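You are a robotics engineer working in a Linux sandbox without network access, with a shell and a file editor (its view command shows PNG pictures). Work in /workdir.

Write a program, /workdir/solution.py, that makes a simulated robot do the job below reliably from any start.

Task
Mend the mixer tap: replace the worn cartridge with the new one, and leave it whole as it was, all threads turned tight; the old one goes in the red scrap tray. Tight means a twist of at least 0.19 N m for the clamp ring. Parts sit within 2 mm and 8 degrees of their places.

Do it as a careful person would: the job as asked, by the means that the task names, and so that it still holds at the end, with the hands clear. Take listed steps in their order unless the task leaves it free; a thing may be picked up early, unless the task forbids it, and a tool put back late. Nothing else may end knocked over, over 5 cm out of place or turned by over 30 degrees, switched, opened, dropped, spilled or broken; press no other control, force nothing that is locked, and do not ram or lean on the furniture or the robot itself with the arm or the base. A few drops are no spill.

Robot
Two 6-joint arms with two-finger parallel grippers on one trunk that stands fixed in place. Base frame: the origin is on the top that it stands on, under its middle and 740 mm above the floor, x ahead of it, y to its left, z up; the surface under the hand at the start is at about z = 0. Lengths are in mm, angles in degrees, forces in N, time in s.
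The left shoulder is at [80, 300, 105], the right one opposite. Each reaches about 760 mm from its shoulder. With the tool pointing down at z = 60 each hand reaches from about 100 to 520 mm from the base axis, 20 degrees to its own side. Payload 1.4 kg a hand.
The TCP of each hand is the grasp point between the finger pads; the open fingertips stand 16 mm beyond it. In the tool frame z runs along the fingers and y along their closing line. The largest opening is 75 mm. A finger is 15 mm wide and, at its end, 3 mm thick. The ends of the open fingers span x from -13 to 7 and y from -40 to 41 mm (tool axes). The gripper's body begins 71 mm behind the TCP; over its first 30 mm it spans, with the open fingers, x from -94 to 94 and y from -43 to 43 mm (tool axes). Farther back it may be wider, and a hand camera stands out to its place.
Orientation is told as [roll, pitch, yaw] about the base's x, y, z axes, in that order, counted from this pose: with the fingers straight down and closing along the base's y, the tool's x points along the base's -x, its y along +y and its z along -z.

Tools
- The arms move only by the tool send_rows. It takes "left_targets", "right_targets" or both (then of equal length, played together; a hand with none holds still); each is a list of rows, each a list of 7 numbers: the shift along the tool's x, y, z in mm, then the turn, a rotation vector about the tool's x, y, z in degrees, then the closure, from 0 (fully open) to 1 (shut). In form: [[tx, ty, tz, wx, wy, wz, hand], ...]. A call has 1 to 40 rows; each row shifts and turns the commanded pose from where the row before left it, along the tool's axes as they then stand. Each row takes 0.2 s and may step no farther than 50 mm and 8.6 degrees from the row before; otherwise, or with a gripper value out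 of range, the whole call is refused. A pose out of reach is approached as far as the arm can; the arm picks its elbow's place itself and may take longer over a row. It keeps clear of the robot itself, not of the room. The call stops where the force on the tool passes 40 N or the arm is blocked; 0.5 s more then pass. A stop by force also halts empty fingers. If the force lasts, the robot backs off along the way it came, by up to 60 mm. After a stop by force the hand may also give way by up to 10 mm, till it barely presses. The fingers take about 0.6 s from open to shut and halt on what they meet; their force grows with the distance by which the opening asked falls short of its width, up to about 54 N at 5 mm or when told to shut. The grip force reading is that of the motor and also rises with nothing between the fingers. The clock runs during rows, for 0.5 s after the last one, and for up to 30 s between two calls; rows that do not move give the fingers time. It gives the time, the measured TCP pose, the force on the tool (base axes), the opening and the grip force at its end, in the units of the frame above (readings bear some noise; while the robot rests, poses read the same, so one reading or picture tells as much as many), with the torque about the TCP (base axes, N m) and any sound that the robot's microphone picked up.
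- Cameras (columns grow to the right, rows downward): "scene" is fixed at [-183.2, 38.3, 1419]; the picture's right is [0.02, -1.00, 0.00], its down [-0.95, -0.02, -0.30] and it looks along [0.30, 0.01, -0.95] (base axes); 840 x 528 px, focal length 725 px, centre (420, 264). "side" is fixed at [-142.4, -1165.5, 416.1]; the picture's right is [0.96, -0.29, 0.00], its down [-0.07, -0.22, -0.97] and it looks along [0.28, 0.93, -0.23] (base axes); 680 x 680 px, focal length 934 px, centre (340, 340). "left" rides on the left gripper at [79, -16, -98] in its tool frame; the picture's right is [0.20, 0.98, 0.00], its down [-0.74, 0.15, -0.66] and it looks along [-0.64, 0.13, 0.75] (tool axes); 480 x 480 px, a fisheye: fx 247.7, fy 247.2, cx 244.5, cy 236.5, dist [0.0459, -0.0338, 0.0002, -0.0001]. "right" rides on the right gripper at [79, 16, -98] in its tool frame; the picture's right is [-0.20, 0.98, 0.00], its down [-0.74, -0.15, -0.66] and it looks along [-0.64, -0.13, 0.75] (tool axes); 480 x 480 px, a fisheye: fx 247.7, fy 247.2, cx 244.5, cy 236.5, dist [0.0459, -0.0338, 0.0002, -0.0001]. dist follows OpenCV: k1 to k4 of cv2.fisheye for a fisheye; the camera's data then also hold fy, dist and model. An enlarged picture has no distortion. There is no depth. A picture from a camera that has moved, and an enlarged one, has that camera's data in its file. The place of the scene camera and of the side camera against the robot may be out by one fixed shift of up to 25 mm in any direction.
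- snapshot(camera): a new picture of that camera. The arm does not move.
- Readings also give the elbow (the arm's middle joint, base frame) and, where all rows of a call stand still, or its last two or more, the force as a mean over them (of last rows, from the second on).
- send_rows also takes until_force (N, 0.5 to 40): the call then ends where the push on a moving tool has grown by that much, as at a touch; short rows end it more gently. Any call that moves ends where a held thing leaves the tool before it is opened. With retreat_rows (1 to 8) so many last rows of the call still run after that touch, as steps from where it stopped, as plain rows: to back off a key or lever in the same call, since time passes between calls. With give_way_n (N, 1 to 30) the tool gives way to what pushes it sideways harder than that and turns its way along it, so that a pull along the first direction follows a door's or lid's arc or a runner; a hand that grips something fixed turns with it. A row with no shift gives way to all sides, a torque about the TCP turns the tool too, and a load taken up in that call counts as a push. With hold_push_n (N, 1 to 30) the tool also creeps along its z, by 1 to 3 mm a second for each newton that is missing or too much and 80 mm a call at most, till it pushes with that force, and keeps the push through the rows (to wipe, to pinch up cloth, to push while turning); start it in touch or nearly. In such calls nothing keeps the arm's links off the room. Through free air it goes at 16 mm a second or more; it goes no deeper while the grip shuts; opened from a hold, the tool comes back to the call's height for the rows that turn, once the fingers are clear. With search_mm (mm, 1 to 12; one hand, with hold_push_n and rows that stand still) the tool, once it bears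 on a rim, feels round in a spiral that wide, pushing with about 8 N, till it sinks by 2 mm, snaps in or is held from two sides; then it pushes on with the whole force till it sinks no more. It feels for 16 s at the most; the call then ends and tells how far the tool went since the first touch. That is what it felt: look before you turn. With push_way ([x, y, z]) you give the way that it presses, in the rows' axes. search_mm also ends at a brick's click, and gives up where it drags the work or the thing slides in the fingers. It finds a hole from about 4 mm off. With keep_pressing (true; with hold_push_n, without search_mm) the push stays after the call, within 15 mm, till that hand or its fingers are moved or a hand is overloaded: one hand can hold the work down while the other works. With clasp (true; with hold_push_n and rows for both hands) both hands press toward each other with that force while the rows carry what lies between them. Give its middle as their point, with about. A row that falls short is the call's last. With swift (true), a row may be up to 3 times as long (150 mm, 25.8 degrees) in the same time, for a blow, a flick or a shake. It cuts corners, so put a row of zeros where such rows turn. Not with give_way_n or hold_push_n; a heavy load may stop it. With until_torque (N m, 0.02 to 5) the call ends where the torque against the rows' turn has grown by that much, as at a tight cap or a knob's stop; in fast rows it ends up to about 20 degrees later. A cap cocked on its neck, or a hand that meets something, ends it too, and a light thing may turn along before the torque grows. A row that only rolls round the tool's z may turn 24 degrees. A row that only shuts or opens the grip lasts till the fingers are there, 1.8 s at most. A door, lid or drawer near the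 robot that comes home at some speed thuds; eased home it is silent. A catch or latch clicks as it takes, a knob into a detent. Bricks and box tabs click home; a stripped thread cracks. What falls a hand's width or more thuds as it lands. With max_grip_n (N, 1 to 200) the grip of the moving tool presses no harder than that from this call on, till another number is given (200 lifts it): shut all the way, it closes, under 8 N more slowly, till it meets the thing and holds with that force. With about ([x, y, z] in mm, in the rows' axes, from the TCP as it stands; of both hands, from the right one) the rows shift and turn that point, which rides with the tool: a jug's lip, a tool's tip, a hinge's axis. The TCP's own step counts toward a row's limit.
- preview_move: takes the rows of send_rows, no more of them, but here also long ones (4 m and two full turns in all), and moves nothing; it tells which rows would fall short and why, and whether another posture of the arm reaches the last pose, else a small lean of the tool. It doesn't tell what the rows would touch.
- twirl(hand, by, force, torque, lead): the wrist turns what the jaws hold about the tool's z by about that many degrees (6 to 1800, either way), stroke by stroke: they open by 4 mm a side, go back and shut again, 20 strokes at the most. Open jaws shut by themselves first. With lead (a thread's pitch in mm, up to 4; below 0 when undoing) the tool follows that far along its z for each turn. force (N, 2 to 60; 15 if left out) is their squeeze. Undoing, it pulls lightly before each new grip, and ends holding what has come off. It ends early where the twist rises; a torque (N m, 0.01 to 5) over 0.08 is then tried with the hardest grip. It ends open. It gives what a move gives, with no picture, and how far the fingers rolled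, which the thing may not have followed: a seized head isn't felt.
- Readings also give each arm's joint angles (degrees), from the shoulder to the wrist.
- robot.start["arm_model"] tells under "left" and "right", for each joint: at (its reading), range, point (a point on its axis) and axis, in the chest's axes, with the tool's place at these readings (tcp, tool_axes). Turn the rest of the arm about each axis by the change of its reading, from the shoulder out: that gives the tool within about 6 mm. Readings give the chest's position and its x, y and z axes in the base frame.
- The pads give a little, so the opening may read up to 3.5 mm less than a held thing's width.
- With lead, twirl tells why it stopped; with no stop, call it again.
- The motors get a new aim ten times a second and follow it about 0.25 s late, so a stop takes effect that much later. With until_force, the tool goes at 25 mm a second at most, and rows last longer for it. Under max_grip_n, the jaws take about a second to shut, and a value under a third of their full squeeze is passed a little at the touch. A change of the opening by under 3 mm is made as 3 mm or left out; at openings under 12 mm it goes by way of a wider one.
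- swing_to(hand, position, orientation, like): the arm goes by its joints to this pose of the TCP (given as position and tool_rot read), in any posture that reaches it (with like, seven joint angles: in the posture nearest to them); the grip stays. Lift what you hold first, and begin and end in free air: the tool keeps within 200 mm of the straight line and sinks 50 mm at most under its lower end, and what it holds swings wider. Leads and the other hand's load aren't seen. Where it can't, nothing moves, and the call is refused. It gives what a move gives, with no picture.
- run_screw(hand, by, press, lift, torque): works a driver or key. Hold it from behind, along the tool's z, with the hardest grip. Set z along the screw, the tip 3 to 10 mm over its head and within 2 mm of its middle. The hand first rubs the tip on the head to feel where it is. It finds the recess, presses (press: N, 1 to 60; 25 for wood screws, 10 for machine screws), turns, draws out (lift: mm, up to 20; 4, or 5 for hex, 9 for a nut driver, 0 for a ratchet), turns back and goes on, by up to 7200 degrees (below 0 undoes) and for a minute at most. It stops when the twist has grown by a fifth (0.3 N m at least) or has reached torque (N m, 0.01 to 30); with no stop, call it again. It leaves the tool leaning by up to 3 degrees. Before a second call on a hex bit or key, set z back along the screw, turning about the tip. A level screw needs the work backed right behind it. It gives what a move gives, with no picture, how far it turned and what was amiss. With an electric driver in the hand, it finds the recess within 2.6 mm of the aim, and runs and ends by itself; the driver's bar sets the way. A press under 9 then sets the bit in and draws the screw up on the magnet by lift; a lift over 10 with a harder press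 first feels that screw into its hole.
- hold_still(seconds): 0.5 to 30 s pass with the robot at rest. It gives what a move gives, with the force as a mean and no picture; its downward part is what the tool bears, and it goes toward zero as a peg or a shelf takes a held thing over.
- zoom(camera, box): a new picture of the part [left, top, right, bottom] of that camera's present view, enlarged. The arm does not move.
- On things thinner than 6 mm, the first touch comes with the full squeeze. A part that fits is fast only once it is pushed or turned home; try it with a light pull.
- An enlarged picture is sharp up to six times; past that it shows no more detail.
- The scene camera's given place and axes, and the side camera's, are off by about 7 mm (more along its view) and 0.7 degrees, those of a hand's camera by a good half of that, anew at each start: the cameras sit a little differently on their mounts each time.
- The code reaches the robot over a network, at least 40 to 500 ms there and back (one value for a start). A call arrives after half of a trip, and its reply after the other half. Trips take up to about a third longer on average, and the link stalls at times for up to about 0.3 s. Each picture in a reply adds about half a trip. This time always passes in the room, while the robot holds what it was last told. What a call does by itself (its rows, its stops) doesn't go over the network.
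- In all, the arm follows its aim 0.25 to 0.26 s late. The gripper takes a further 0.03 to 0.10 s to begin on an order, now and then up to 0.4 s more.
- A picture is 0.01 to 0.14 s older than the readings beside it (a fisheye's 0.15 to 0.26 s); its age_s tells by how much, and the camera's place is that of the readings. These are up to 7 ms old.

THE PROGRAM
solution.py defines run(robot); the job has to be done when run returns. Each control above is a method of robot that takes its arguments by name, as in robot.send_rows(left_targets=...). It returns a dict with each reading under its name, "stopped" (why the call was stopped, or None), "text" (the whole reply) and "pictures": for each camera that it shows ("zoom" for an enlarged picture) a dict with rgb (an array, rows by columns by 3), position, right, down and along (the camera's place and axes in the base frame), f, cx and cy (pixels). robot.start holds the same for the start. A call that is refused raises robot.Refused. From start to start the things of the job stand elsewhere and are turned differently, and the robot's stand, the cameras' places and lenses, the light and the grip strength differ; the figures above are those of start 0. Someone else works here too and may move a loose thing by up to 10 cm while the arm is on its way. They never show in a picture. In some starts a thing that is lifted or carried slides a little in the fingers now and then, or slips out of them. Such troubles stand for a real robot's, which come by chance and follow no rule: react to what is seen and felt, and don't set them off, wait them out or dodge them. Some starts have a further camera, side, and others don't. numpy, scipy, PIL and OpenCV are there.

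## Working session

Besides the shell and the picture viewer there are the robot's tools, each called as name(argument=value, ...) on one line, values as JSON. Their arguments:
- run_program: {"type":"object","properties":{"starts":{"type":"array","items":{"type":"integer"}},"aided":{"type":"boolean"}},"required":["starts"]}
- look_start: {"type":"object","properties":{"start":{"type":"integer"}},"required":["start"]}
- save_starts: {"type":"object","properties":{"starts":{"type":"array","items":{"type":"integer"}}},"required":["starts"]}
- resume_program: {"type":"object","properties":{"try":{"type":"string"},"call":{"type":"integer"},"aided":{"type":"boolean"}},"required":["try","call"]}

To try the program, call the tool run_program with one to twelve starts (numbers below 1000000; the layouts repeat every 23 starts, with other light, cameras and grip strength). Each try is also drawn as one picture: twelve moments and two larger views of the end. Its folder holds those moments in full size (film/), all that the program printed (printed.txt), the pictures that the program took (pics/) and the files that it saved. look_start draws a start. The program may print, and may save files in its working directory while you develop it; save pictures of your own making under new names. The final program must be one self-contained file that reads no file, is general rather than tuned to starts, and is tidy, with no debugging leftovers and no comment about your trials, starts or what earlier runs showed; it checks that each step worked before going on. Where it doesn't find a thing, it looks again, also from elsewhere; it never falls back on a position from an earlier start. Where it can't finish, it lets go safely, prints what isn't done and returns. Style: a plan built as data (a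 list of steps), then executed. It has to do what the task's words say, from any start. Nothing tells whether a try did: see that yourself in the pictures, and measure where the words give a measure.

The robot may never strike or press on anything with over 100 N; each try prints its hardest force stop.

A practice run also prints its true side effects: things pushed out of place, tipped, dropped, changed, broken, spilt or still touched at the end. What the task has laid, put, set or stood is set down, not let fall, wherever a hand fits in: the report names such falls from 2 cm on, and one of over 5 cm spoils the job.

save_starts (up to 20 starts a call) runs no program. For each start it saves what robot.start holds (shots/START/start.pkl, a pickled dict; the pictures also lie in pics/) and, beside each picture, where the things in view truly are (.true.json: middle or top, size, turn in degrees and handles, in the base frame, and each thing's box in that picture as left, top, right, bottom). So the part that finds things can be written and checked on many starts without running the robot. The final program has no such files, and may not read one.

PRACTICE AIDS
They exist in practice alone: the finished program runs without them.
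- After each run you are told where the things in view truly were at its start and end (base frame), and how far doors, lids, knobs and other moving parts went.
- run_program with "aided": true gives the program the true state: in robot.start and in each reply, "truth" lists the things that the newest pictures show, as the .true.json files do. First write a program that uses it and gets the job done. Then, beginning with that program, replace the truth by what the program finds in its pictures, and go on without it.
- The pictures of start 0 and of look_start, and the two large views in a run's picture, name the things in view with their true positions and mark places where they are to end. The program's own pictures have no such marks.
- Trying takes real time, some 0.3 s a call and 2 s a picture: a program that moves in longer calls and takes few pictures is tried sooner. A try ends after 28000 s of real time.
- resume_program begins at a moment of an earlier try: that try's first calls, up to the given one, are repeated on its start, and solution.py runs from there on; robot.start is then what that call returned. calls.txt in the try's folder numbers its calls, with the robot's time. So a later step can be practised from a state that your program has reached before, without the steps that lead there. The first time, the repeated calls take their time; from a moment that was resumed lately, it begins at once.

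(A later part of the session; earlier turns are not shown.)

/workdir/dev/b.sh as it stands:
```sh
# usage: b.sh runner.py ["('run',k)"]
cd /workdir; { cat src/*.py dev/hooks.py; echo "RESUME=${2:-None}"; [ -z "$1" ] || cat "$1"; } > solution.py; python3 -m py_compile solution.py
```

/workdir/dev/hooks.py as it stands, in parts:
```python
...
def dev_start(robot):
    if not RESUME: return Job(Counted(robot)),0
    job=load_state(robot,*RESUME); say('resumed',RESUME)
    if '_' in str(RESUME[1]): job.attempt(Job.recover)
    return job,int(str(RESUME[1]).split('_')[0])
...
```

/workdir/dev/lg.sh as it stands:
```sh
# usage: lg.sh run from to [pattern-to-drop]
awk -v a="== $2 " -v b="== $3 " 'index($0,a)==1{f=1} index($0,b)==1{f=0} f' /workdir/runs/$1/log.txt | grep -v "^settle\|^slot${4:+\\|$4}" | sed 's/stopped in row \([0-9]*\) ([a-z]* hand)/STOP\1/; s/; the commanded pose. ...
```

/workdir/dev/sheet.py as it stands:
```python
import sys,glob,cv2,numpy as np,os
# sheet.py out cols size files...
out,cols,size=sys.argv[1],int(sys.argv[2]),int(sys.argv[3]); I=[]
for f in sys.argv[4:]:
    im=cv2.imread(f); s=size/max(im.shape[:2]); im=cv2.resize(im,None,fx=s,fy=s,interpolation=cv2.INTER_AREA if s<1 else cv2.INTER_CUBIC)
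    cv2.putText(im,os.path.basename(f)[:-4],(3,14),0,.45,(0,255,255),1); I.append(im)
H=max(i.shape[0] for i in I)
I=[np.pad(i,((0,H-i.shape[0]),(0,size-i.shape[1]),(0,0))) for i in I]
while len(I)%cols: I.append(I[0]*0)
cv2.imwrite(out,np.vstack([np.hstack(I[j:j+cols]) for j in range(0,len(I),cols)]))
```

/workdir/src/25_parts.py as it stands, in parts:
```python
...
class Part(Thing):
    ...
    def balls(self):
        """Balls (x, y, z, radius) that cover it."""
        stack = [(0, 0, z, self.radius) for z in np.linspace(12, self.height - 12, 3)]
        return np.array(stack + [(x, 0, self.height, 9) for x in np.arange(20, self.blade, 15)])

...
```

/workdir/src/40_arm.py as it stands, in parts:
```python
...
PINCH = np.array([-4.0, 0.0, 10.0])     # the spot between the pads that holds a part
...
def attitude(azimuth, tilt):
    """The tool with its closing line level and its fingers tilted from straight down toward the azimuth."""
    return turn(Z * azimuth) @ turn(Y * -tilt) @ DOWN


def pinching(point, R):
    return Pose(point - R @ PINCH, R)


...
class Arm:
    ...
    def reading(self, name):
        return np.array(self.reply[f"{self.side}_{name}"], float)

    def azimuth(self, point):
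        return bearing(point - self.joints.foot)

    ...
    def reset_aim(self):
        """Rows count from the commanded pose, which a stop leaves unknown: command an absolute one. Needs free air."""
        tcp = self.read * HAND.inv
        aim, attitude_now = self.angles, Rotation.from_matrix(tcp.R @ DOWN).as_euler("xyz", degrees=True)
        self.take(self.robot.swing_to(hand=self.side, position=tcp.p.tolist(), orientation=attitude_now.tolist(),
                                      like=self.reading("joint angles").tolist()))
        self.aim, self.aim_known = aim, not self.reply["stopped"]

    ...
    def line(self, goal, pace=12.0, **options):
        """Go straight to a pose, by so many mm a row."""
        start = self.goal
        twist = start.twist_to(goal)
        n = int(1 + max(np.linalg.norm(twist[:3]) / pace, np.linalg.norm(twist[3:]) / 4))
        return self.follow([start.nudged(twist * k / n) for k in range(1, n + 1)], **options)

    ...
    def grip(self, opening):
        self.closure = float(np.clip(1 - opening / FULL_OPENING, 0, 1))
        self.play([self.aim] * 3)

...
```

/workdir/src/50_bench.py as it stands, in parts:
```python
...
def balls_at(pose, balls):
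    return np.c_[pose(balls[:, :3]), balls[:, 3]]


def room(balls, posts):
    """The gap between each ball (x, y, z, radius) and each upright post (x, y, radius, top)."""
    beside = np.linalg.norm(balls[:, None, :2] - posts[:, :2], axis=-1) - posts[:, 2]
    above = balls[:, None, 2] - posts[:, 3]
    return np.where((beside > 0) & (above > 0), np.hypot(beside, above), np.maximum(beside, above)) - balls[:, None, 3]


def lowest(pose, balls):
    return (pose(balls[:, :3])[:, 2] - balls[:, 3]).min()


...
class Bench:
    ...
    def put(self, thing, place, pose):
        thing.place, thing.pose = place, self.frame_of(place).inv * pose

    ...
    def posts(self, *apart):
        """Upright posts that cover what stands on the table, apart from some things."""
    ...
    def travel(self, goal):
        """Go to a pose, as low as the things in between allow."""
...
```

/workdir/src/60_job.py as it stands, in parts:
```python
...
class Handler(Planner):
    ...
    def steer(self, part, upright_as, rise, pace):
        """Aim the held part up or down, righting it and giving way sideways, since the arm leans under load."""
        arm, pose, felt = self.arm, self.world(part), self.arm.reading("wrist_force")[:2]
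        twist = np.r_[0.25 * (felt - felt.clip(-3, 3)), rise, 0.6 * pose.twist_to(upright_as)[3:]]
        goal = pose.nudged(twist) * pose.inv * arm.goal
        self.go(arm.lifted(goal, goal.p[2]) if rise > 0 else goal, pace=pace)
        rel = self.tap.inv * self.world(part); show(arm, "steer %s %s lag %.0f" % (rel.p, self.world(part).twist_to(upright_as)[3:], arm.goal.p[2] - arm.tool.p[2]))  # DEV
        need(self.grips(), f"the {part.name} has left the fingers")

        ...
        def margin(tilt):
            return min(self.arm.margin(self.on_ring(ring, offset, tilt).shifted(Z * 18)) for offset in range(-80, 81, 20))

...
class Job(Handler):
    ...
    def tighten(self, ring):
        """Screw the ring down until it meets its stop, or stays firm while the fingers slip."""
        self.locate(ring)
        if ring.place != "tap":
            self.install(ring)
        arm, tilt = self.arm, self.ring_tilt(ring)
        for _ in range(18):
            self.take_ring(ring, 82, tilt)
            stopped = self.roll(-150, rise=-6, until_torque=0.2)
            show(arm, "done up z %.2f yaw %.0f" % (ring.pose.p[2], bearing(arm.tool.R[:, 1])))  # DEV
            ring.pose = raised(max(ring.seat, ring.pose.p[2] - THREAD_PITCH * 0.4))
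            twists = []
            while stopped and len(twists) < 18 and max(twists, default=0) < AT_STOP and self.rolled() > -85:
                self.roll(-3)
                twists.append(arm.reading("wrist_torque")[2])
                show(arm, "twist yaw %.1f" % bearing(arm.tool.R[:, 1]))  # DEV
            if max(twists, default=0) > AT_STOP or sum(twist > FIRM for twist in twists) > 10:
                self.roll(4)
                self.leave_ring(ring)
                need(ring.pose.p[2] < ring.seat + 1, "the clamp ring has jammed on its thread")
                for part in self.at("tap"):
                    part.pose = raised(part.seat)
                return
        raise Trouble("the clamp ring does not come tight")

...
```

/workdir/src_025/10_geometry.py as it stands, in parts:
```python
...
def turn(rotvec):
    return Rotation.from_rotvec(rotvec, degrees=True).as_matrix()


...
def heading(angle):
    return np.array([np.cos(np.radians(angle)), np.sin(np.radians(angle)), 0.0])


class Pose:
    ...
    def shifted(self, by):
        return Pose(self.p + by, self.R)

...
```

```bash
cd /workdir && for s in 7; do echo "--- $s"; sh dev/lg.sh 026_start$s 6 99 "^trouble\|^travel\|hunt\|steer\|on tap\|# *[0-9]* tap\|TRUE.*\(ring\|worn\)\|^ call\|lifted" | sed 's/STOP.*//' | cut -c1-110; done
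```

```text
--- 7
== 6 mend dome call 90 real 326 cpu 46
 TRUE 93 dome cover [154. 144. 17. -81. 180.]
changes [([155.0, 148.0], 29.6), ([264.0, -71.0], 22.2), ([310.0, -202.0], 25.2), ([337.0, -30.0], 6.7), ([244
located dome cover table [153.5 146. 19.5] yaw 0 lean 179
clasp dome cover merit 50.8 lean 179 -> 91 hand 48 -> 42 of 252
 #50 dome cover on table 0.74 n 652 moved [2.2 2.1 0.6 -0.4 -0.4 -0. ]
 #51 dome cover on table 0.87 n 738 moved [-1. -2.2 1. 0.6 -0.1 -0. ]
gripped [152.8 136. 26.8] F [-1.8 1.7 1.9] T [-0.07, -0.01, -0.04] w 50.0 57.4 
 TRUE 113 dome cover [152. 141. 30. -81. 179.]
 #52 dome cover in hand 0.80 n 415 moved [0.1 1.2 0.4 0.9 -0.1 -0. ]
 TRUE 117 dome cover [258. -2. 47. 55. 90.]
 #53 dome cover in hand 0.84 n 309 moved [-0. -0.1 0.5 -0.3 -0.4 0.1]
 call 119 send_rows 
down 4.1 [254.6 2.7 48.6] F [-0.5 -2.5 -0.5] T [-0.02, -0.03, 0.01] w 50.0 56.8 
 TRUE 126 dome cover [250. -13. 34. -126. 90.]
located dome cover table [250.7 -11.8 35.5] yaw 54 lean 89
clasp dome cover merit 39.1 lean 89 -> 18 hand 24 -> 47 of 30
 #61 dome cover on table 0.76 n 728 moved [0.2 0.4 0.7 0.9 1.3 0.7]
 #62 dome cover on table 0.71 n 746 moved [0.6 0.2 -0.5 -0. -0. -0. ]
gripped [250. -11.8 44.4] F [-0.4 0.2 -0.5] T [-0.01, 0.03, 0.0] w 49.3 56.9 
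 TRUE 141 dome cover [248. -15. 53. -121. 91.]
 #63 dome cover in hand 0.68 n 418 moved [-1.4 -1.1 -0.4 0.5 0.6 0.4]
 TRUE 144 dome cover [258. -2. 51. 174. 18.]
 #64 dome cover in hand 0.75 n 422 moved [-0.1 0. 0. 0.2 -0.2 -0.1]
 call 146 send_rows 
down 0.9 [250.5 4. 34.7] F [0.1 -1. -0.6] T [-0.02, -0.03, 0.03] w 49.3 56.4 
 TRUE 153 dome cover [261. -3. 25. 174. 0.]
located dome cover table [261.6 -2. 26.2] yaw 0 lean 1
grip dome cover ease 13.9 tilt 20 off 4
 #73 dome cover on table 0.82 n 698 moved [1.7 0.6 -0.2 0. -0.2 -0.2]
 #74 dome cover on table 0.80 n 702 moved [-0.2 -0. -0.4 -0. 0. 0. ]
gripped [258.8 -7.4 32.7] F [-0.1 -1. 0.4] T [-0.01, -0.01, 0.03] w 50.0 56.8 
 TRUE 166 dome cover [260. -5. 43. 174. 1.]
 #75 dome cover in hand 0.80 n 411 moved [-0. 1. 0.2 -0.1 -0.1 0. ]
 TRUE 169 dome cover [198. -6. 40. 179. 1.]
 #76 dome cover in hand 0.76 n 415 moved [-0. 0.1 -0. -0. 0. 0. ]
 call 171 send_rows 
down 1.9 [196.8 -7.9 33.1] F [0.4 0.4 0.5] T [-0.04, 0.02, 0.01] w 50.0 56.5 
 TRUE 175 dome cover [200. -4. 25. 179. 0.]
 #77 dome cover on table 0.82 n 694 moved [-0.9 -0.7 0.3 -0.3 0.5 0.4]
== 7 drop new call 176 real 616 cpu 64
grip new cartridge ease 12.3 tilt 10 off 2
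 #78 new cartridge on table 0.87 n 818 moved [-0.4 1.3 -1.4 -0.2 0.2 -37. ]
grip new cartridge ease 12.8 tilt 20 off -36
 #79 new cartridge on table 0.89 n 840 moved [0.4 -0.3 0.4 -0.3 0.1 -5.1]
 #80 new cartridge on table 0.90 n 874 moved [-0.4 0. -0.1 -0.1 0. -1.2]
gripped [243.4 -271.8 69.6] F [-0.5 -0.2 0. ] T [0.04, -0.01, -0.01] w 8.0 57.0 
 TRUE 196 new cartridge [247. -278. 63. 145. 0.]
 #81 new cartridge in hand 0.95 n 566 moved [0.6 -0.2 0.4 0.3 -0.8 -0. ]
DROPPED new cartridge [253.1 43.9 153.4] 64.94826703780602
== 8 mend new call 200 real 682 cpu 67
 TRUE 203 new cartridge [161. 67. 23. 38. 90.]
changes [([171.0, 58.0], 30.0), ([264.0, -71.0], 21.6), ([252.0, -257.0], 29.6), ([310.0, -202.0], 25.3), ([33
located new cartridge table [160. 68.8 26.8] yaw -141 lean 89
clasp new cartridge merit 12.0 lean 89 -> 89 hand 12 -> 12 of 24
 #90 new cartridge on table 0.88 n 825 moved [0.3 0.7 -0.5 13.9 -16.9 -0.5]
clasp new cartridge merit 12.0 lean 89 -> 89 hand 12 -> 12 of 12
 #91 new cartridge on table 0.87 n 830 moved [0.3 -0. -0.2 6.5 -8.1 -0.2]
 #92 new cartridge on table 0.89 n 797 moved [0.3 0.2 -0.2 -0. -0.3 -0. ]
gripped [169.5 58. 32.9] F [0.3 0.1 -0.9] T [-0.01, -0.05, -0.04] w 27.9 56.5 
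 TRUE 228 new cartridge [159. 65. 41. 39. 91.]
 #93 new cartridge in hand 0.83 n 382 moved [-0.4 -0.2 -0.1 0. -0. -0.1]
 TRUE 232 new cartridge [225. -256. 43. -151. 89.]
 #94 new cartridge in hand 0.78 n 383 moved [-0. 0. 0.1 -0. 0. 0. ]
 call 234 send_rows 
down -0.8 [221.6 -243.7 29.2] F [-0.7 -0.4 1. ] T [-0.02, 0.03, -0.03] w 27.9 56.7 
 TRUE 241 new cartridge [229. -257. 23. -151. 90.]
located new cartridge table [228.1 -255.9 22.2] yaw 30 lean 90
clasp new cartridge merit 39.6 lean 90 -> 18 hand 24 -> 48 of 29
 #101 new cartridge on table 0.87 n 854 moved [0.7 -0.1 0.4 0.1 0.8 -0.5]
 #102 new cartridge on table 0.87 n 877 moved [-0.1 -0.2 -0.3 -6. 10.8 0.1]
TROUBLE 8_0 the new cartridge has shifted call 250
clasp new cartridge merit 39.6 lean 91 -> 18 hand 24 -> 49 of 29
 #103 new cartridge on table 0.85 n 859 moved [-0.3 0.8 0.2 6.1 -10.9 -0. ]
clasp new cartridge merit 39.6 lean 91 -> 18 hand 24 -> 49 of 28
 #104 new cartridge on table 0.87 n 856 moved [0.3 -0.6 0.1 -2. 3.4 -0. ]
 #105 new cartridge on table 0.86 n 871 moved [0. 0.4 -0.3 -1.7 3.1 0.3]
gripped [224.1 -249.2 31.8] F [-1. 0.6 0.2] T [0.03, 0.04, -0.04] w 27.5 56.7 
 TRUE 270 new cartridge [227. -257. 46. -151. 90.]
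 #106 new cartridge in hand 0.83 n 463 moved [-0.5 -0.9 -0.3 -0.1 0.1 -0.2]
 TRUE 274 new cartridge [214. -258. 61. -166. 18.]
 #107 new cartridge in hand 0.78 n 468 moved [0.1 -0.2 -0. 0.2 -0.1 0.3]
 call 276 send_rows 
down -1.0 [205. -246.4 34.9] F [0. -1.4 0.5] T [0.04, 0.02, 0.04] w 27.5 56.7 
TROUBLE 8_1 a pose is out of reach call 279
clasp new cartridge merit 51.9 lean 18 -> 0 hand 12 -> 30 of 266
 TRUE 287 new cartridge [208. -249. 38. -167. 0.]
 #108 new cartridge on table 0.47 n 839 moved [-0.1 0.2 -8.3 -5.6 -3.7 5.1]
TROUBLE 8_2 the new cartridge is not where it was call 288
located new cartridge table [208.1 -248.8 38.1] yaw 12 lean 1
grip new cartridge ease 3.6 tilt 28 off 83
 #110 new cartridge on table 0.89 n 872 moved [-1.1 0.1 -0.9 0.9 0.5 -0.3]
grip new cartridge ease 7.4 tilt 20 off 82
 #111 new cartridge on table 0.87 n 861 moved [1.1 0.2 0. -0. -0.1 0.8]
 #112 new cartridge on table 0.90 n 867 moved [-0.4 0.5 -0.2 -0. 0. 0.9]
gripped [209.6 -254.7 69.6] F [0.3 0.7 -0.1] T [0.02, 0.03, -0.04] w 8.0 57.0 
 TRUE 312 new cartridge [207. -249. 62. -168. 0.]
 #113 new cartridge in hand 0.93 n 568 moved [0.2 0.5 0.2 -0.1 -0. 0. ]
 TRUE 316 new cartridge [285. -1. 57. 142. 1.]
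 #114 new cartridge in hand 0.92 n 575 moved [-0. 0. -0. -0. -0. 0.]
 call 318 send_rows 
down 1.5 [284.7 -2. 71.9] F [0.4 -0.7 -0.5] T [0.04, 0.01, 0.03] w 8.0 56.9 
 TRUE 322 new cartridge [288. 1. 38. 142. 0.]
 #115 new cartridge on table 0.89 n 863 moved [0. -0.8 0.1 -0.2 0.6 -1.5]
```

```bash
cd /workdir && F="^trouble\|^travel\|steer\|on tap\|# *[0-9]* tap\|TRUE.*\(ring\|worn\)\|^ call\|lifted"; sh dev/lg.sh 026_start5 6 7 "$F" | sed 's/STOP.*//' | cut -c1-110 | head -32; echo; sh dev/lg.sh 026_start5 7 99 "$F\|hunt" | sed 's/STOP.*//' | cut -c1-110 | head -22; echo;  sh dev/lg.sh 026_start14 7 8 "$F\|hunt" | cut -c1-110;  sh dev/lg.sh 026_start14 6 7 "$F\|hunt" | cut -c1-110 | head; grep "TRUE.*dome" runs/026_start14/log.txt
```

```text
== 6 mend dome call 101 real 294 cpu 44
 TRUE 105 dome cover [281. 138. 25. -84. 180.]
changes [([273.0, 140.0], 30.0), ([339.0, 243.0], 12.5), ([346.0, 393.0], 10.3), ([232.0, 524.0], 14.0), ([88.
 #46 hunt dome cover merit 0.84 lean 180 0.79 n 351 moved [1.3 -0.1 -1.8 0.3 0.1 0. ]
 #47 hunt dome cover merit 0.63 lean 0 0.59 n 355 moved [-0.5 0.3 1.9 1.2 0.6 0. ]
 #48 hunt dome cover merit 0.58 lean 90 0.52 n 323 moved [1.1 -0.4 -1.6 2.1 6.5 0.7]
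 #49 hunt dome cover merit 0.51 lean 90 0.49 n 349 moved [0.8 -1.6 -3.1 2.2 0.5 3.9]
 #50 hunt dome cover merit 0.50 lean 90 0.47 n 328 moved [0.8 -2.1 -0.7 4.9 5.4 4.1]
 #51 hunt dome cover merit 0.47 lean 90 0.43 n 320 moved [3.6 0.8 -1.3 -1.1 10.4 -7.2]
 #52 hunt dome cover merit 0.46 lean 90 0.45 n 330 moved [1.2 -0.6 -4. 1. 3.1 0.8]
 #53 hunt dome cover merit 0.45 lean 90 0.48 n 295 moved [3.1 1.7 -3.7 -10.5 -0. -1.2]
located dome cover table [283.8 136.8 22.7] yaw 0 lean 180
clasp dome cover merit 44.4 lean 180 -> 90 hand 48 -> 42 of 295
 #54 dome cover on table 0.73 n 674 moved [-2.2 -1.5 1.3 -0.2 -0.9 -0. ]
 #55 dome cover on table 0.72 n 534 moved [1.1 1.7 -0.3 -0.4 0.6 -0. ]
gripped [273.7 133.3 28. ] F [0.2 1.2 0.6] T [0.0, 0.03, -0.06] w 49.3 55.6 
 TRUE 124 dome cover [279. 141. 45. -84. 179.]
 #56 dome cover in hand 0.72 n 260 moved [-1.1 -0.7 0.7 -0.3 0.3 0. ]
 TRUE 129 dome cover [219. 347. 54. 15. 91.]
 #57 dome cover in hand 0.65 n 261 moved [-0.1 0.2 -0.3 0.3 0.1 0.5]
 call 131 send_rows 
down 0.5 [214.7 345.8 42.8] F [0.4 0.5 0.4] T [0.0, -0.01, -0.02] w 49.7 56.0 
 TRUE 138 dome cover [224. 347. 34. 14. 90.]
 #58 hunt dome cover merit 0.66 lean 90 0.81 n 170 moved [-1.4 0.2 0. 0.1 0. 3.2]
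 #59 hunt dome cover merit 0.64 lean 90 0.80 n 299 moved [0.8 0.4 1. -1.4 -0.3 3. ]
 #60 hunt dome cover merit 0.53 lean 180 0.50 n 319 moved [0.7 0. -0.6 0.1 3.7 -0. ]
 #61 hunt dome cover merit 0.51 lean 90 0.42 n 332 moved [-0.7 -1.3 2.9 -0. 0.2 6.4]
 #62 hunt dome cover merit 0.49 lean 90 0.57 n 242 moved [2.6 0.8 1.2 2.1 -6.4 -1.5]
 #63 hunt dome cover merit 0.46 lean 0 0.48 n 274 moved [-0.4 -0.5 0.1 1.2 -1.3 0. ]
 #64 hunt dome cover merit 0.44 lean 90 0.43 n 304 moved [0.8 2.1 -9.9 -1.7 2.9 -3.5]
 #65 hunt dome cover merit 0.44 lean 90 0.56 n 236 moved [-0.2 -2.4 -0. 2. -6.2 -4.2]
located dome cover table [222.2 345.2 33.5] yaw 15 lean 90

== 7 drop new call 217 real 655 cpu 77
grip new cartridge ease 12.6 tilt 20 off -41
 TRUE 222 dome cover [189. 144. 95. 177. 81.]
 #118 new cartridge on table 0.80 n 840 moved [3.3 -2.7 0.2 1.6 1.6 -34.5]
grip new cartridge ease 13.5 tilt 20 off 14
 TRUE 227 dome cover [187. 137. 93. -128. 80.]
 #119 new cartridge on table 0.82 n 833 moved [-0.1 1.1 -0.8 -1.9 -1. -0.3]
 TRUE 231 new cartridge [200. 122. 38. -40. 49.]
 TRUE 231 dome cover [214. 100. 85. -129. 92.]
 #120 new cartridge on table 0.30 n 737 moved [2.9 -5.5 -4.1 -0.1 0.1 -0.3]
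TROUBLE 7_0 the new cartridge is not where it was call 232
 TRUE 237 new cartridge [199. 129. 22. 37. 90.]
 TRUE 237 dome cover [131. 192. 21. -94. 168.]
located new cartridge table [200.8 127.9 21.6] yaw 38 lean 90
clasp new cartridge merit 13.8 lean 90 -> 90 hand 12 -> 12 of 12
 #125 new cartridge on table 0.87 n 822 moved [0.1 -1.7 0.4 -0.3 0.1 -0.3]
 #126 new cartridge on table 0.81 n 814 moved [-0.3 -0. -0.3 9.1 -11.8 0.1]
TROUBLE 7_1 the new cartridge has shifted call 246
clasp new cartridge merit 13.8 lean 90 -> 90 hand 12 -> 12 of 12
 #127 new cartridge on table 0.87 n 840 moved [-0. -0.1 0.3 -9. 11.6 -0.1]
clasp new cartridge merit 13.8 lean 90 -> 90 hand 12 -> 12 of 12
 #128 new cartridge on table 0.85 n 842 moved [0.4 0.2 0.2 0. -0.1 0.1]

== 7 drop new call 150 real 461 cpu 53
grip new cartridge ease 13.9 tilt 20 off 3
 #53 new cartridge on table 0.86 n 848 moved [-1.8 -0.1 -1. -0.5 -0. 2.5]
 #54 new cartridge on table 0.90 n 868 moved [-0.1 -0.1 -0.4 0. 0. 0.5]
gripped [370.7 -259.8 70.4] F [1. 0.1 0.4] T [-0.01, -0.01, -0.02] w 8.1 57.5 
 TRUE 163 new cartridge [376. -257. 57. -75. 1.]
 #55 new cartridge in hand 0.93 n 564 moved [0.6 -0.1 1.1 0.6 0.1 -0. ]
 call 165 send_rows STOP14: the held thing left the tool
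TROUBLE 7_0 STOP14: the held thing left the tool
 TRUE 171 new cartridge [354. -311. 38. -79. 0.]
located new cartridge table [353.4 -311.6 36.6] yaw 5 lean 1
grip new cartridge ease 13.8 tilt 20 off 7
 #59 new cartridge on table 0.89 n 841 moved [0.7 -0.3 0.6 -0.1 -0.2 0.8]
 #60 new cartridge on table 0.89 n 872 moved [-0.1 0.7 -0.3 0. 0.1 2.2]
gripped [347.5 -311.5 70.4] F [0.6 -0.4 -0.4] T [-0.01, 0.0, 0.01] w 8.1 56.7 
 TRUE 185 new cartridge [351. -311. 59. -82. 1.]
 #61 new cartridge in hand 0.93 n 572 moved [0.3 0.2 0.6 0.5 0.1 -0. ]
DROPPED new cartridge [372.7 -326.9 131.8] 62.01345350748164
== 6 mend dome call 132 real 408 cpu 49
 call 133 send_rows None ['heard: thud']
 TRUE 135 dome cover [389. -243. -710. -162. 90.]
changes [([266.0, -257.0], 22.7), ([325.0, -1.0], 16.0), ([294.0, 23.0], 14.7), ([218.0, -134.0], 7.9), ([303.
located dome cover table [256.2 -272.4 25.9] yaw 168 lean 94
TROUBLE 6_0 the dome cover is out of reach call 140
TROUBLE 6_1 the dome cover is out of reach call 142
TROUBLE 6_2 the dome cover is out of reach call 144
TROUBLE 6_3 the dome cover is out of reach call 146
TROUBLE 6_4 the dome cover is out of reach call 148
      TRUE 1 dome cover [ 303. -126.  113. -121.    0.]
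      TRUE 128 dome cover [ 303. -125.  173. -120.    1.]
      TRUE 135 dome cover [ 389. -243. -710. -162.   90.]
```

```bash
cd /workdir && F="^trouble\|steer\|on tap\|# *[0-9]* tap\|TRUE.*\(ring\|worn\)\|lifted\|hunt"; sh dev/lg.sh 026_start5 6 7 "$F" | sed 's/STOP.*//' | cut -c1-110 | sed -n 22,62p; R=runs/026_start5; python3 dev/sheet.py v/a.jpg 4 400 $R/fit058.jpg $R/fit059.jpg $R/fit066.jpg $R/fit067.jpg $R/fit075.jpg $R/fit076.jpg $R/fit118.jpg runs/026_start14/fit0{44,45}.jpg; grep "hunt dome" runs/026_start14/log.txt | head -8
```

```text
 TRUE 138 dome cover [224. 347. 34. 14. 90.]
located dome cover table [222.2 345.2 33.5] yaw 15 lean 90
clasp dome cover merit 36.1 lean 90 -> 18 hand 30 -> 42 of 27
travel [224.2 337.5 90.2] 29 level 0 spare 2
 #66 dome cover on table 0.71 n 666 moved [-0.6 -1.4 -0.3 0.1 0. 0.2]
 #67 dome cover on table 0.46 n 731 moved [-0. -0.1 -0. -0. -0. 0.4]
TROUBLE 6_0 the dome cover is not where it was call 147
travel [246.8 370.9 120. ] 29 level 0 spare 4
located dome cover table [222.2 345.2 33.3] yaw 16 lean 90
clasp dome cover merit 35.9 lean 90 -> 18 hand 30 -> 42 of 26
travel [224.3 337.5 90. ] 29 level 0 spare 0
 #76 dome cover on table 0.71 n 674 moved [-1. -1.1 -0.4 -0.3 -0.1 0. ]
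 #77 dome cover on table 0.47 n 735 moved [0.3 -0.2 0.3 -0. -0. 0.4]
TROUBLE 6_1 the dome cover is not where it was call 161
travel [246.6 371.4 120. ] 29 level 0 spare 6
located dome cover table [222.5 344.7 33.4] yaw 15 lean 90
clasp dome cover merit 36.0 lean 90 -> 18 hand 30 -> 42 of 26
travel [224.6 337.1 90.1] 29 level 0 spare 1
 #86 dome cover on table 0.71 n 670 moved [-0.9 -1.1 -0. 0. 0. 0. ]
 #87 dome cover on table 0.47 n 735 moved [-0.3 0.3 0. -0. -0. 0.6]
TROUBLE 6_2 the dome cover is not where it was call 175
travel [246.8 370.8 120. ] 29 level 0 spare 6
located dome cover table [222.4 344.9 33.5] yaw 15 lean 90
clasp dome cover merit 36.0 lean 90 -> 18 hand 30 -> 42 of 27
travel [224.5 337.2 90.2] 29 level 0 spare 1
 #96 dome cover on table 0.69 n 676 moved [-1.3 -0.9 0.1 0.6 0.2 0.5]
 #97 dome cover on table 0.42 n 735 moved [0.3 -0.6 -0.4 -0. -0. 0.4]
TROUBLE 6_3 the dome cover is not where it was call 189
travel [246.6 371.3 120. ] 29 level 0 spare 6
located dome cover table [222.5 345.4 33.5] yaw 16 lean 90
clasp dome cover merit 36.0 lean 90 -> 18 hand 30 -> 42 of 26
travel [224.6 337.7 90.1] 29 level 0 spare 0
 #106 dome cover on table 0.69 n 672 moved [-1. -2. -0.1 -0.2 -0. -0.3]
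 #107 dome cover on table 0.48 n 734 moved [0.3 0.2 -0.1 0.1 0. 0.5]
TROUBLE 6_4 the dome cover is not where it was call 203
travel [246.9 370.6 120. ] 29 level 0 spare 8
located dome cover table [222.4 345.1 33.6] yaw 15 lean 90
clasp dome cover merit 35.9 lean 90 -> 18 hand 30 -> 42 of 27
travel [224.5 337.4 90.2] 29 level 0 spare 1
 #116 dome cover on table 0.68 n 671 moved [-1. -1.1 -0.4 0.1 0. -0. ]
 #117 dome cover on table 0.45 n 735 moved [0.4 -0.1 -0.2 -0. -0. 0.6]
  #48 hunt dome cover merit 0.41 lean 90 0.22 n 90 moved [-1.   0.6  1.7  2.4  0.5 -2.4]
  #49 hunt dome cover merit 0.52 lean 90 0.43 n 245 moved [-0.6  0.4  0.7 -0.1  0.  -0.6]
  #50 hunt dome cover merit 0.49 lean 90 0.55 n 357 moved [ 3.5 -1.9 -6.4 -0.1  0.  -1. ]
  #51 hunt dome cover merit 0.49 lean 90 0.45 n 216 moved [-0.6  0.8 -2.3 -3.   0.6 -0.9]
  #52 hunt dome cover merit 0.45 lean 90 0.68 n 361 moved [ 1.8 -0.5 -6.3 -4.3  0.9 -0.3]
```

View /workdir/v/a.jpg

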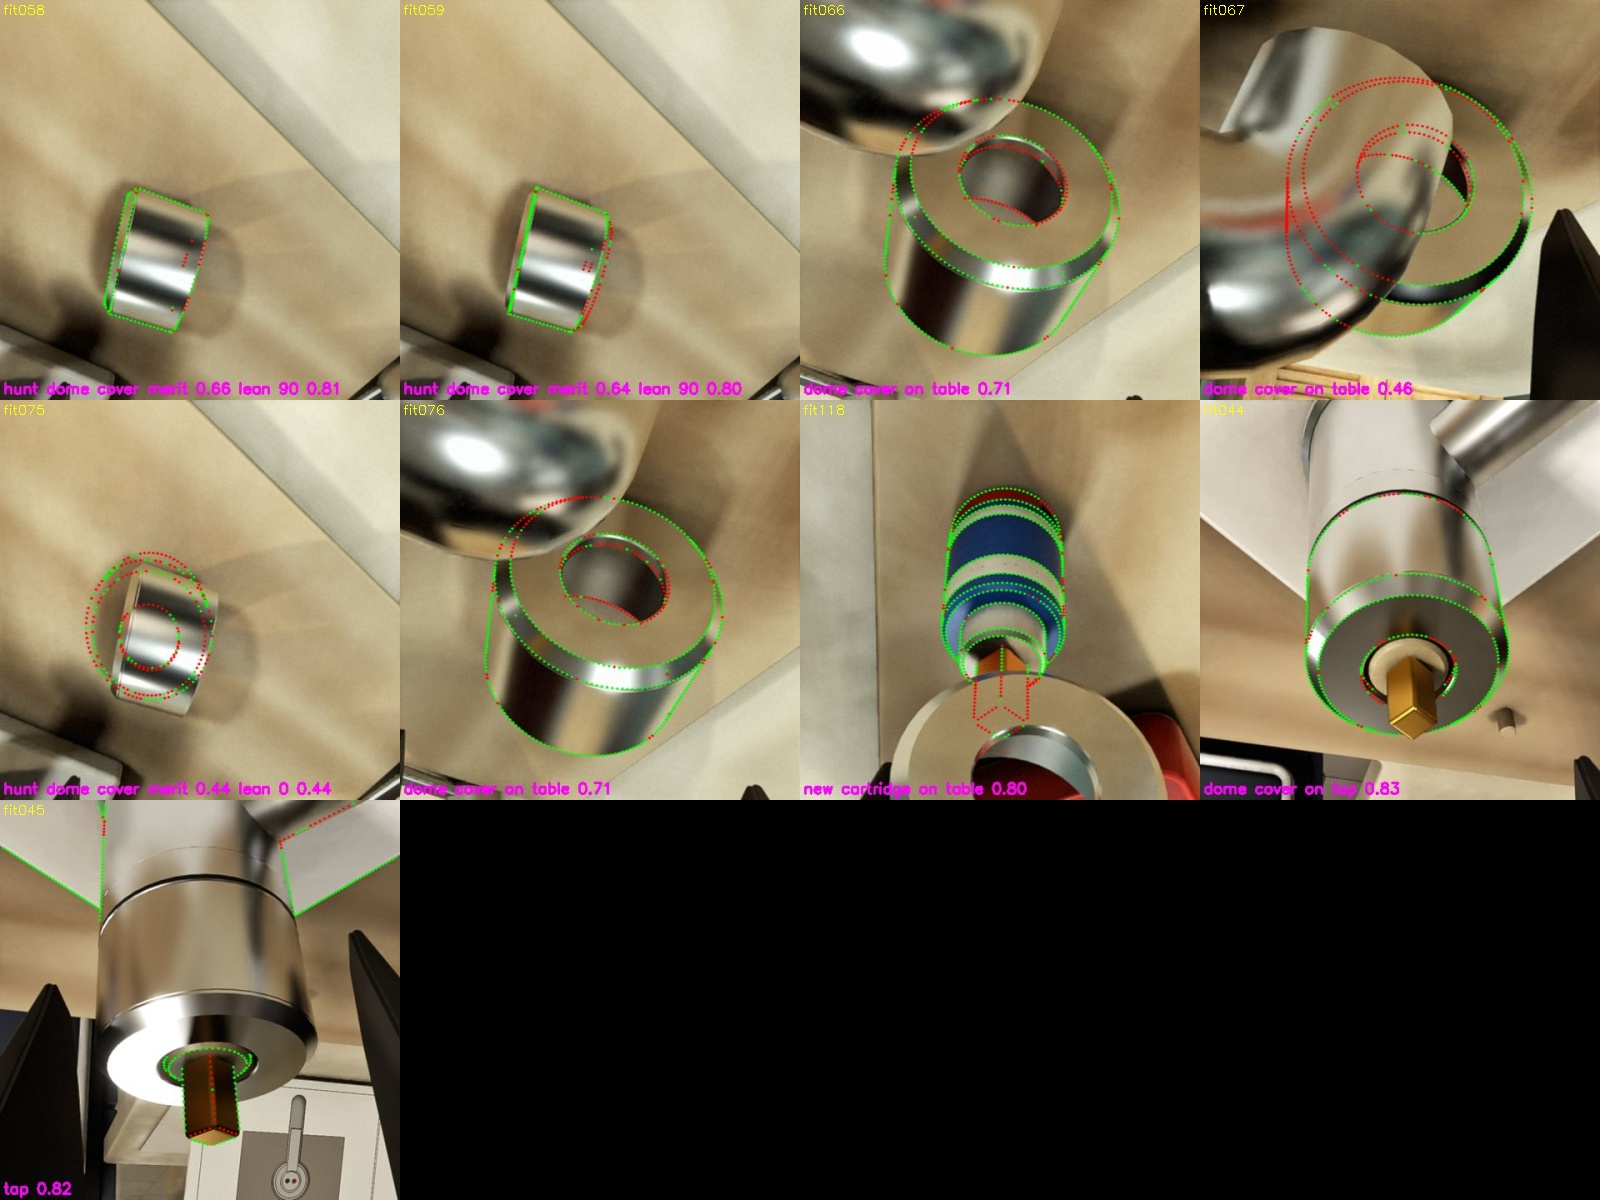

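```bash
cd /workdir && grep "^== 3" runs/026_start7/log.txt; cat > dev/e16.py <<'EOF'

def run(robot):
    job,first=dev_start(robot); arm=job.arm
    job.put(job.parts['new'],'table',job.parts['new'].pose)
    arm.grip(40)
    pt=np.array([250,10,8.]); az=arm.azimuth(pt)
    for turned,tilt,roll in ((60,0,0),(60,-30,0),(60,-36,0),(60,-42,0),(60,-48,0),(60,-54,0),(-40,42,0),(-40,48,0),(-40,54,0),(-40,60,0),(90,0,55),(90,0,65),(90,0,75),(-90,0,-55),(-90,0,-65),(-90,0,-75)):
        R=turn(heading(az+turned)*roll)@attitude(az+turned,tilt); P=pinching(pt,R); need_=pt[2]-lowest(P,arm.balls(40))
        top=P.shifted(Z*(need_+28)); 
        m=arm.margin(top),arm.margin(P.shifted(Z*(need_-20))); sp=room(balls_at(P.shifted(Z*need_),arm.balls(40)),job.posts()).min()
        if min(m)<1 or sp<5: print(turned,tilt,roll,'skip',np.round(m),round(sp)); continue
        job.travel(top); f0,t0=arm.reading('wrist_force'),arm.reading('wrist_torque')
        st=arm.line(P.shifted(Z*(need_-25)),pace=2.5,until_force=9)
        h=arm.tool(PINCH)[2]-8; f,t=arm.reading('wrist_force'),arm.reading('wrist_torque')
        Rn=arm.tool.R; print(turned,tilt,roll,'model %.1f got %.1f'%(need_,h),'model there %.1f'%(h+8-lowest(arm.tool,arm.balls(40))),bool(st),f,t)
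        arm.reset_aim(); arm.line(top)
EOF
sh dev/b.sh dev/e16.py "('026_start7',3)"
```

```text
== 3 drop lever call 29 real 137 cpu 31
```

resume_program(try="026_start7", call=29, aided=true)

```text
start 7: the program ran to its end; ended at 152 s after 23 calls; force stops 0; side effects: none; picture: runs/027_start7/film.png
truly, at the start (base frame, mm): mixer tap body middle [322.0, -148.0, 58.0], turned -92.0 degrees; new cartridge middle [249.0, -277.0, 38.0], turned 145.0 degrees; dome cover middle [350.0, -149.0, 113.0], turned -92.0 degrees; tap lever middle [322.0, -148.0, 146.0], turned -92.0 degrees; scrap top [349.0, -368.0, 12.0], turned -87.0 degrees; red scrap tray middle [349.0, -368.0, 22.0], turned -87.0 degrees; mixer tap board middle [298.0, -175.0, 12.0], turned -87.0 degrees; mixer tap leaflet middle [634.0, 157.0, 133.0], turned -89.0 degrees; green t-shirt middle [361.0, -702.0, 32.0], its own corners (two of the hem, then the upper outer ends) [[365.0, -781.0, 1.0], [357.0, -709.0, 1.0], [459.0, -653.0, 1.0], [284.0, -757.0, 1.0]], the middle of its top edge [383.0, -618.0, 5.0], 20% lying open
truly, at the end (base frame, mm): mixer tap body middle [322.0, -148.0, 58.0], turned -92.0 degrees; new cartridge middle [249.0, -277.0, 38.0], turned 145.0 degrees; dome cover middle [350.0, -149.0, 113.0], turned -92.0 degrees; tap lever middle [322.0, -148.0, 146.0], turned -92.0 degrees; scrap top [349.0, -368.0, 12.0], turned -87.0 degrees; mixer tap board middle [298.0, -175.0, 12.0], turned -87.0 degrees; mixer tap leaflet middle [634.0, 157.0, 133.0], turned -89.0 degrees; red scrap tray middle [349.0, -368.0, 22.0], turned -87.0 degrees
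60 0 0 model 7.5 got 10.9 model there 7.7 True [ 0.3  2.6 -0.3] [-0.  0. -0.]
60 -30 0 skip [-0.  9.] 53
60 -36 0 skip [-6.  2.] 42
60 -42 0 skip [-13.  -5.] 33
60 -48 0 skip [-22. -14.] 26
60 -54 0 skip [-32. -23.] 20
-40 42 0 model 12.0 got 14.6 model there 12.5 True [-0.9  0.5 -0.3] [-0.  0.  0.]
-40 48 0 model 13.9 got 14.2 model there 23.7 False [0.5 0.6 5.7] [-0.1 -0.1  0. ]
-40 54 0 model 28.7 got 14.0 model there 31.5 False [-0.2  0.6  2.8] [-0.1 -0.   0. ]
-40 60 0 model 43.5 got 27.4 model there 44.5 True [-0.2  0.2  0.8] [0.  0.1 0.1]
90 0 55 skip [-90. -90.] 25
90 0 65 skip [-90. -90.] 12
90 0 75 skip [-90. -90.] 3
-90 0 -55 skip [-90. -90.] 40
-90 0 -65 skip [-90. -90.] 31
-90 0 -75 skip [-90. -90.] 27
```

```bash
cd /workdir && python3 - <<'EOF'
s=open('dev/e16.py').read()
import re
s=re.sub(r"for turned,tilt,roll in .*:\n","for turned,tilt,roll in ((-90,0,0),(-90,-30,0),(-90,-36,0),(-90,-42,0),(-90,-48,0),(-90,-54,0),(90,0,-55),(90,0,-65),(90,0,-75),(-90,0,55),(-90,0,65),(-90,0,75),(0,56,0),(0,60,0),(0,66,0),(0,75,0)):\n",s)
s=s.replace("need_-25","need_-35").replace("[250,10,8.]","[260,25,8.]")
open('dev/e16.py','w').write(s)
EOF
sh dev/b.sh dev/e16.py "('026_start7',3)"
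```

```text
(no output)
```

resume_program(try="026_start7", call=29, aided=true)

```text
start 7: the program ran to its end; ended at 167 s after 27 calls; force stops 0; side effects: none; picture: runs/028_start7/film.png
truly, at the start (base frame, mm): mixer tap body middle [322.0, -148.0, 58.0], turned -92.0 degrees; new cartridge middle [249.0, -277.0, 38.0], turned 145.0 degrees; dome cover middle [350.0, -149.0, 113.0], turned -92.0 degrees; tap lever middle [322.0, -148.0, 146.0], turned -92.0 degrees; scrap top [349.0, -368.0, 12.0], turned -87.0 degrees; red scrap tray middle [349.0, -368.0, 22.0], turned -87.0 degrees; mixer tap board middle [298.0, -175.0, 12.0], turned -87.0 degrees; mixer tap leaflet middle [634.0, 157.0, 133.0], turned -89.0 degrees; green t-shirt middle [361.0, -702.0, 32.0], its own corners (two of the hem, then the upper outer ends) [[365.0, -781.0, 1.0], [357.0, -709.0, 1.0], [459.0, -653.0, 1.0], [284.0, -757.0, 1.0]], the middle of its top edge [383.0, -618.0, 5.0], 20% lying open
truly, at the end (base frame, mm): mixer tap body middle [322.0, -148.0, 58.0], turned -92.0 degrees; new cartridge middle [249.0, -277.0, 38.0], turned 145.0 degrees; dome cover middle [350.0, -149.0, 113.0], turned -92.0 degrees; tap lever middle [322.0, -148.0, 146.0], turned -92.0 degrees; scrap top [349.0, -368.0, 12.0], turned -87.0 degrees; mixer tap board middle [298.0, -175.0, 12.0], turned -87.0 degrees; mixer tap leaflet middle [634.0, 157.0, 133.0], turned -89.0 degrees; red scrap tray middle [349.0, -368.0, 22.0], turned -87.0 degrees
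-90 0 0 model 7.5 got 10.2 model there 7.6 True [-1.4 -0.6 -0.6] [ 0. -0. -0.]
-90 -30 0 model 9.0 got 11.7 model there 9.2 True [-1.5 -0.4 -0.8] [0.1 0.1 0. ]
-90 -36 0 skip [18. 27.] 3
-90 -42 0 skip [15. 24.] 0
-90 -48 0 skip [10. 18.] -1
-90 -54 0 skip [ 4. 12.] 0
90 0 -55 skip [24. 19.] 4
90 0 -65 skip [16. 13.] -2
90 0 -75 skip [10. -1.] -6
-90 0 55 skip [23. 19.] -1
-90 0 65 skip [15. 12.] -20
-90 0 75 skip [ 9. -2.] -24
0 56 0 model 33.7 got 21.6 model there 33.6 True [-0.1 -0.2  1. ] [-0.1  0.1  0. ]
0 60 0 model 43.5 got 33.5 model there 44.3 True [0.3 0.9 0.5] [0. 0. 0.]
0 66 0 model 58.1 got 49.8 model there 59.4 True [-0.5  0.8  1.9] [-0.5  0.3  0.1]
0 75 0 model 79.3 got 74.1 model there 82.0 True [0.3 0.4 0.6] [-0.1  0.1  0. ]
```

```bash
cd /workdir && R=runs/026_start3; python3 dev/sheet.py v/a.jpg 4 400 $R/fit03{0,1,2,3,4,5}.jpg runs/026_start11/fit03{8,9}.jpg; grep -B8 "^located" runs/026_start{3,5,7,11,14}/log.txt | grep -v "tap\b\|board\|tray" | awk '/hunt/{ if ($(NF-10)>0) {}; for(i=1;i<=NF;i++) if($i=="n"){v=$(i-1); if(v>b){s=b;b=v} else if(v>s) s=v} } /located/{print $1,$2,$3,b,s; b=0;s=0}' | sed 's/runs.026_//; s/.log.txt.located//' | tr '\n' ';'
```

```text
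start3 new cartridge 0.88 0.16;start3 lever table 0.72 0.63;start3 dome cover 0.84 0.64;start3 dome cover 0.82 0.59;start3 dome cover 0.81 0.56;start3 new cartridge 0.81 0.80;start5 new cartridge 0.84 0.31;start5 lever table 0.86 0.61;start5 dome cover 0.79 0.59;start5 dome cover 0.81 0.80;start5 dome cover 0.82 0.78;start5 dome cover 0.81 0.68;start5 dome cover 0.84 0.71;start5 dome cover 0.82 0.77;start5 dome cover 0.81 0.69;start5 new cartridge 0.92 0.85;start5 new cartridge 0.86 0.85;start5 new cartridge 0.85 0.45;start5 new cartridge 0.84 0.82;start5 new cartridge 0.79 0.45;start7 new cartridge 0.85 0;start7 lever table 0.91 0.89;start7 dome cover 0.78 0.58;start7 dome cover 0.77 0.51;start7 dome cover 0.84 0.53;start7 new cartridge 0.83 0.49;start7 new cartridge 0.88 0.88;start7 new cartridge 0.82 0;start11 new cartridge 0.82 0.67;start11 lever table 0.86 0.74;start11 lever table 0.92 0.91;start11 dome cover 0.75 0.63;start14 new cartridge 0.87 0;start14 lever table 0.89 0.85;start14 dome cover 0.68 0.55;start14 new cartridge 0.85 0.84;start14 new cartridge 0.88 0.44;
```

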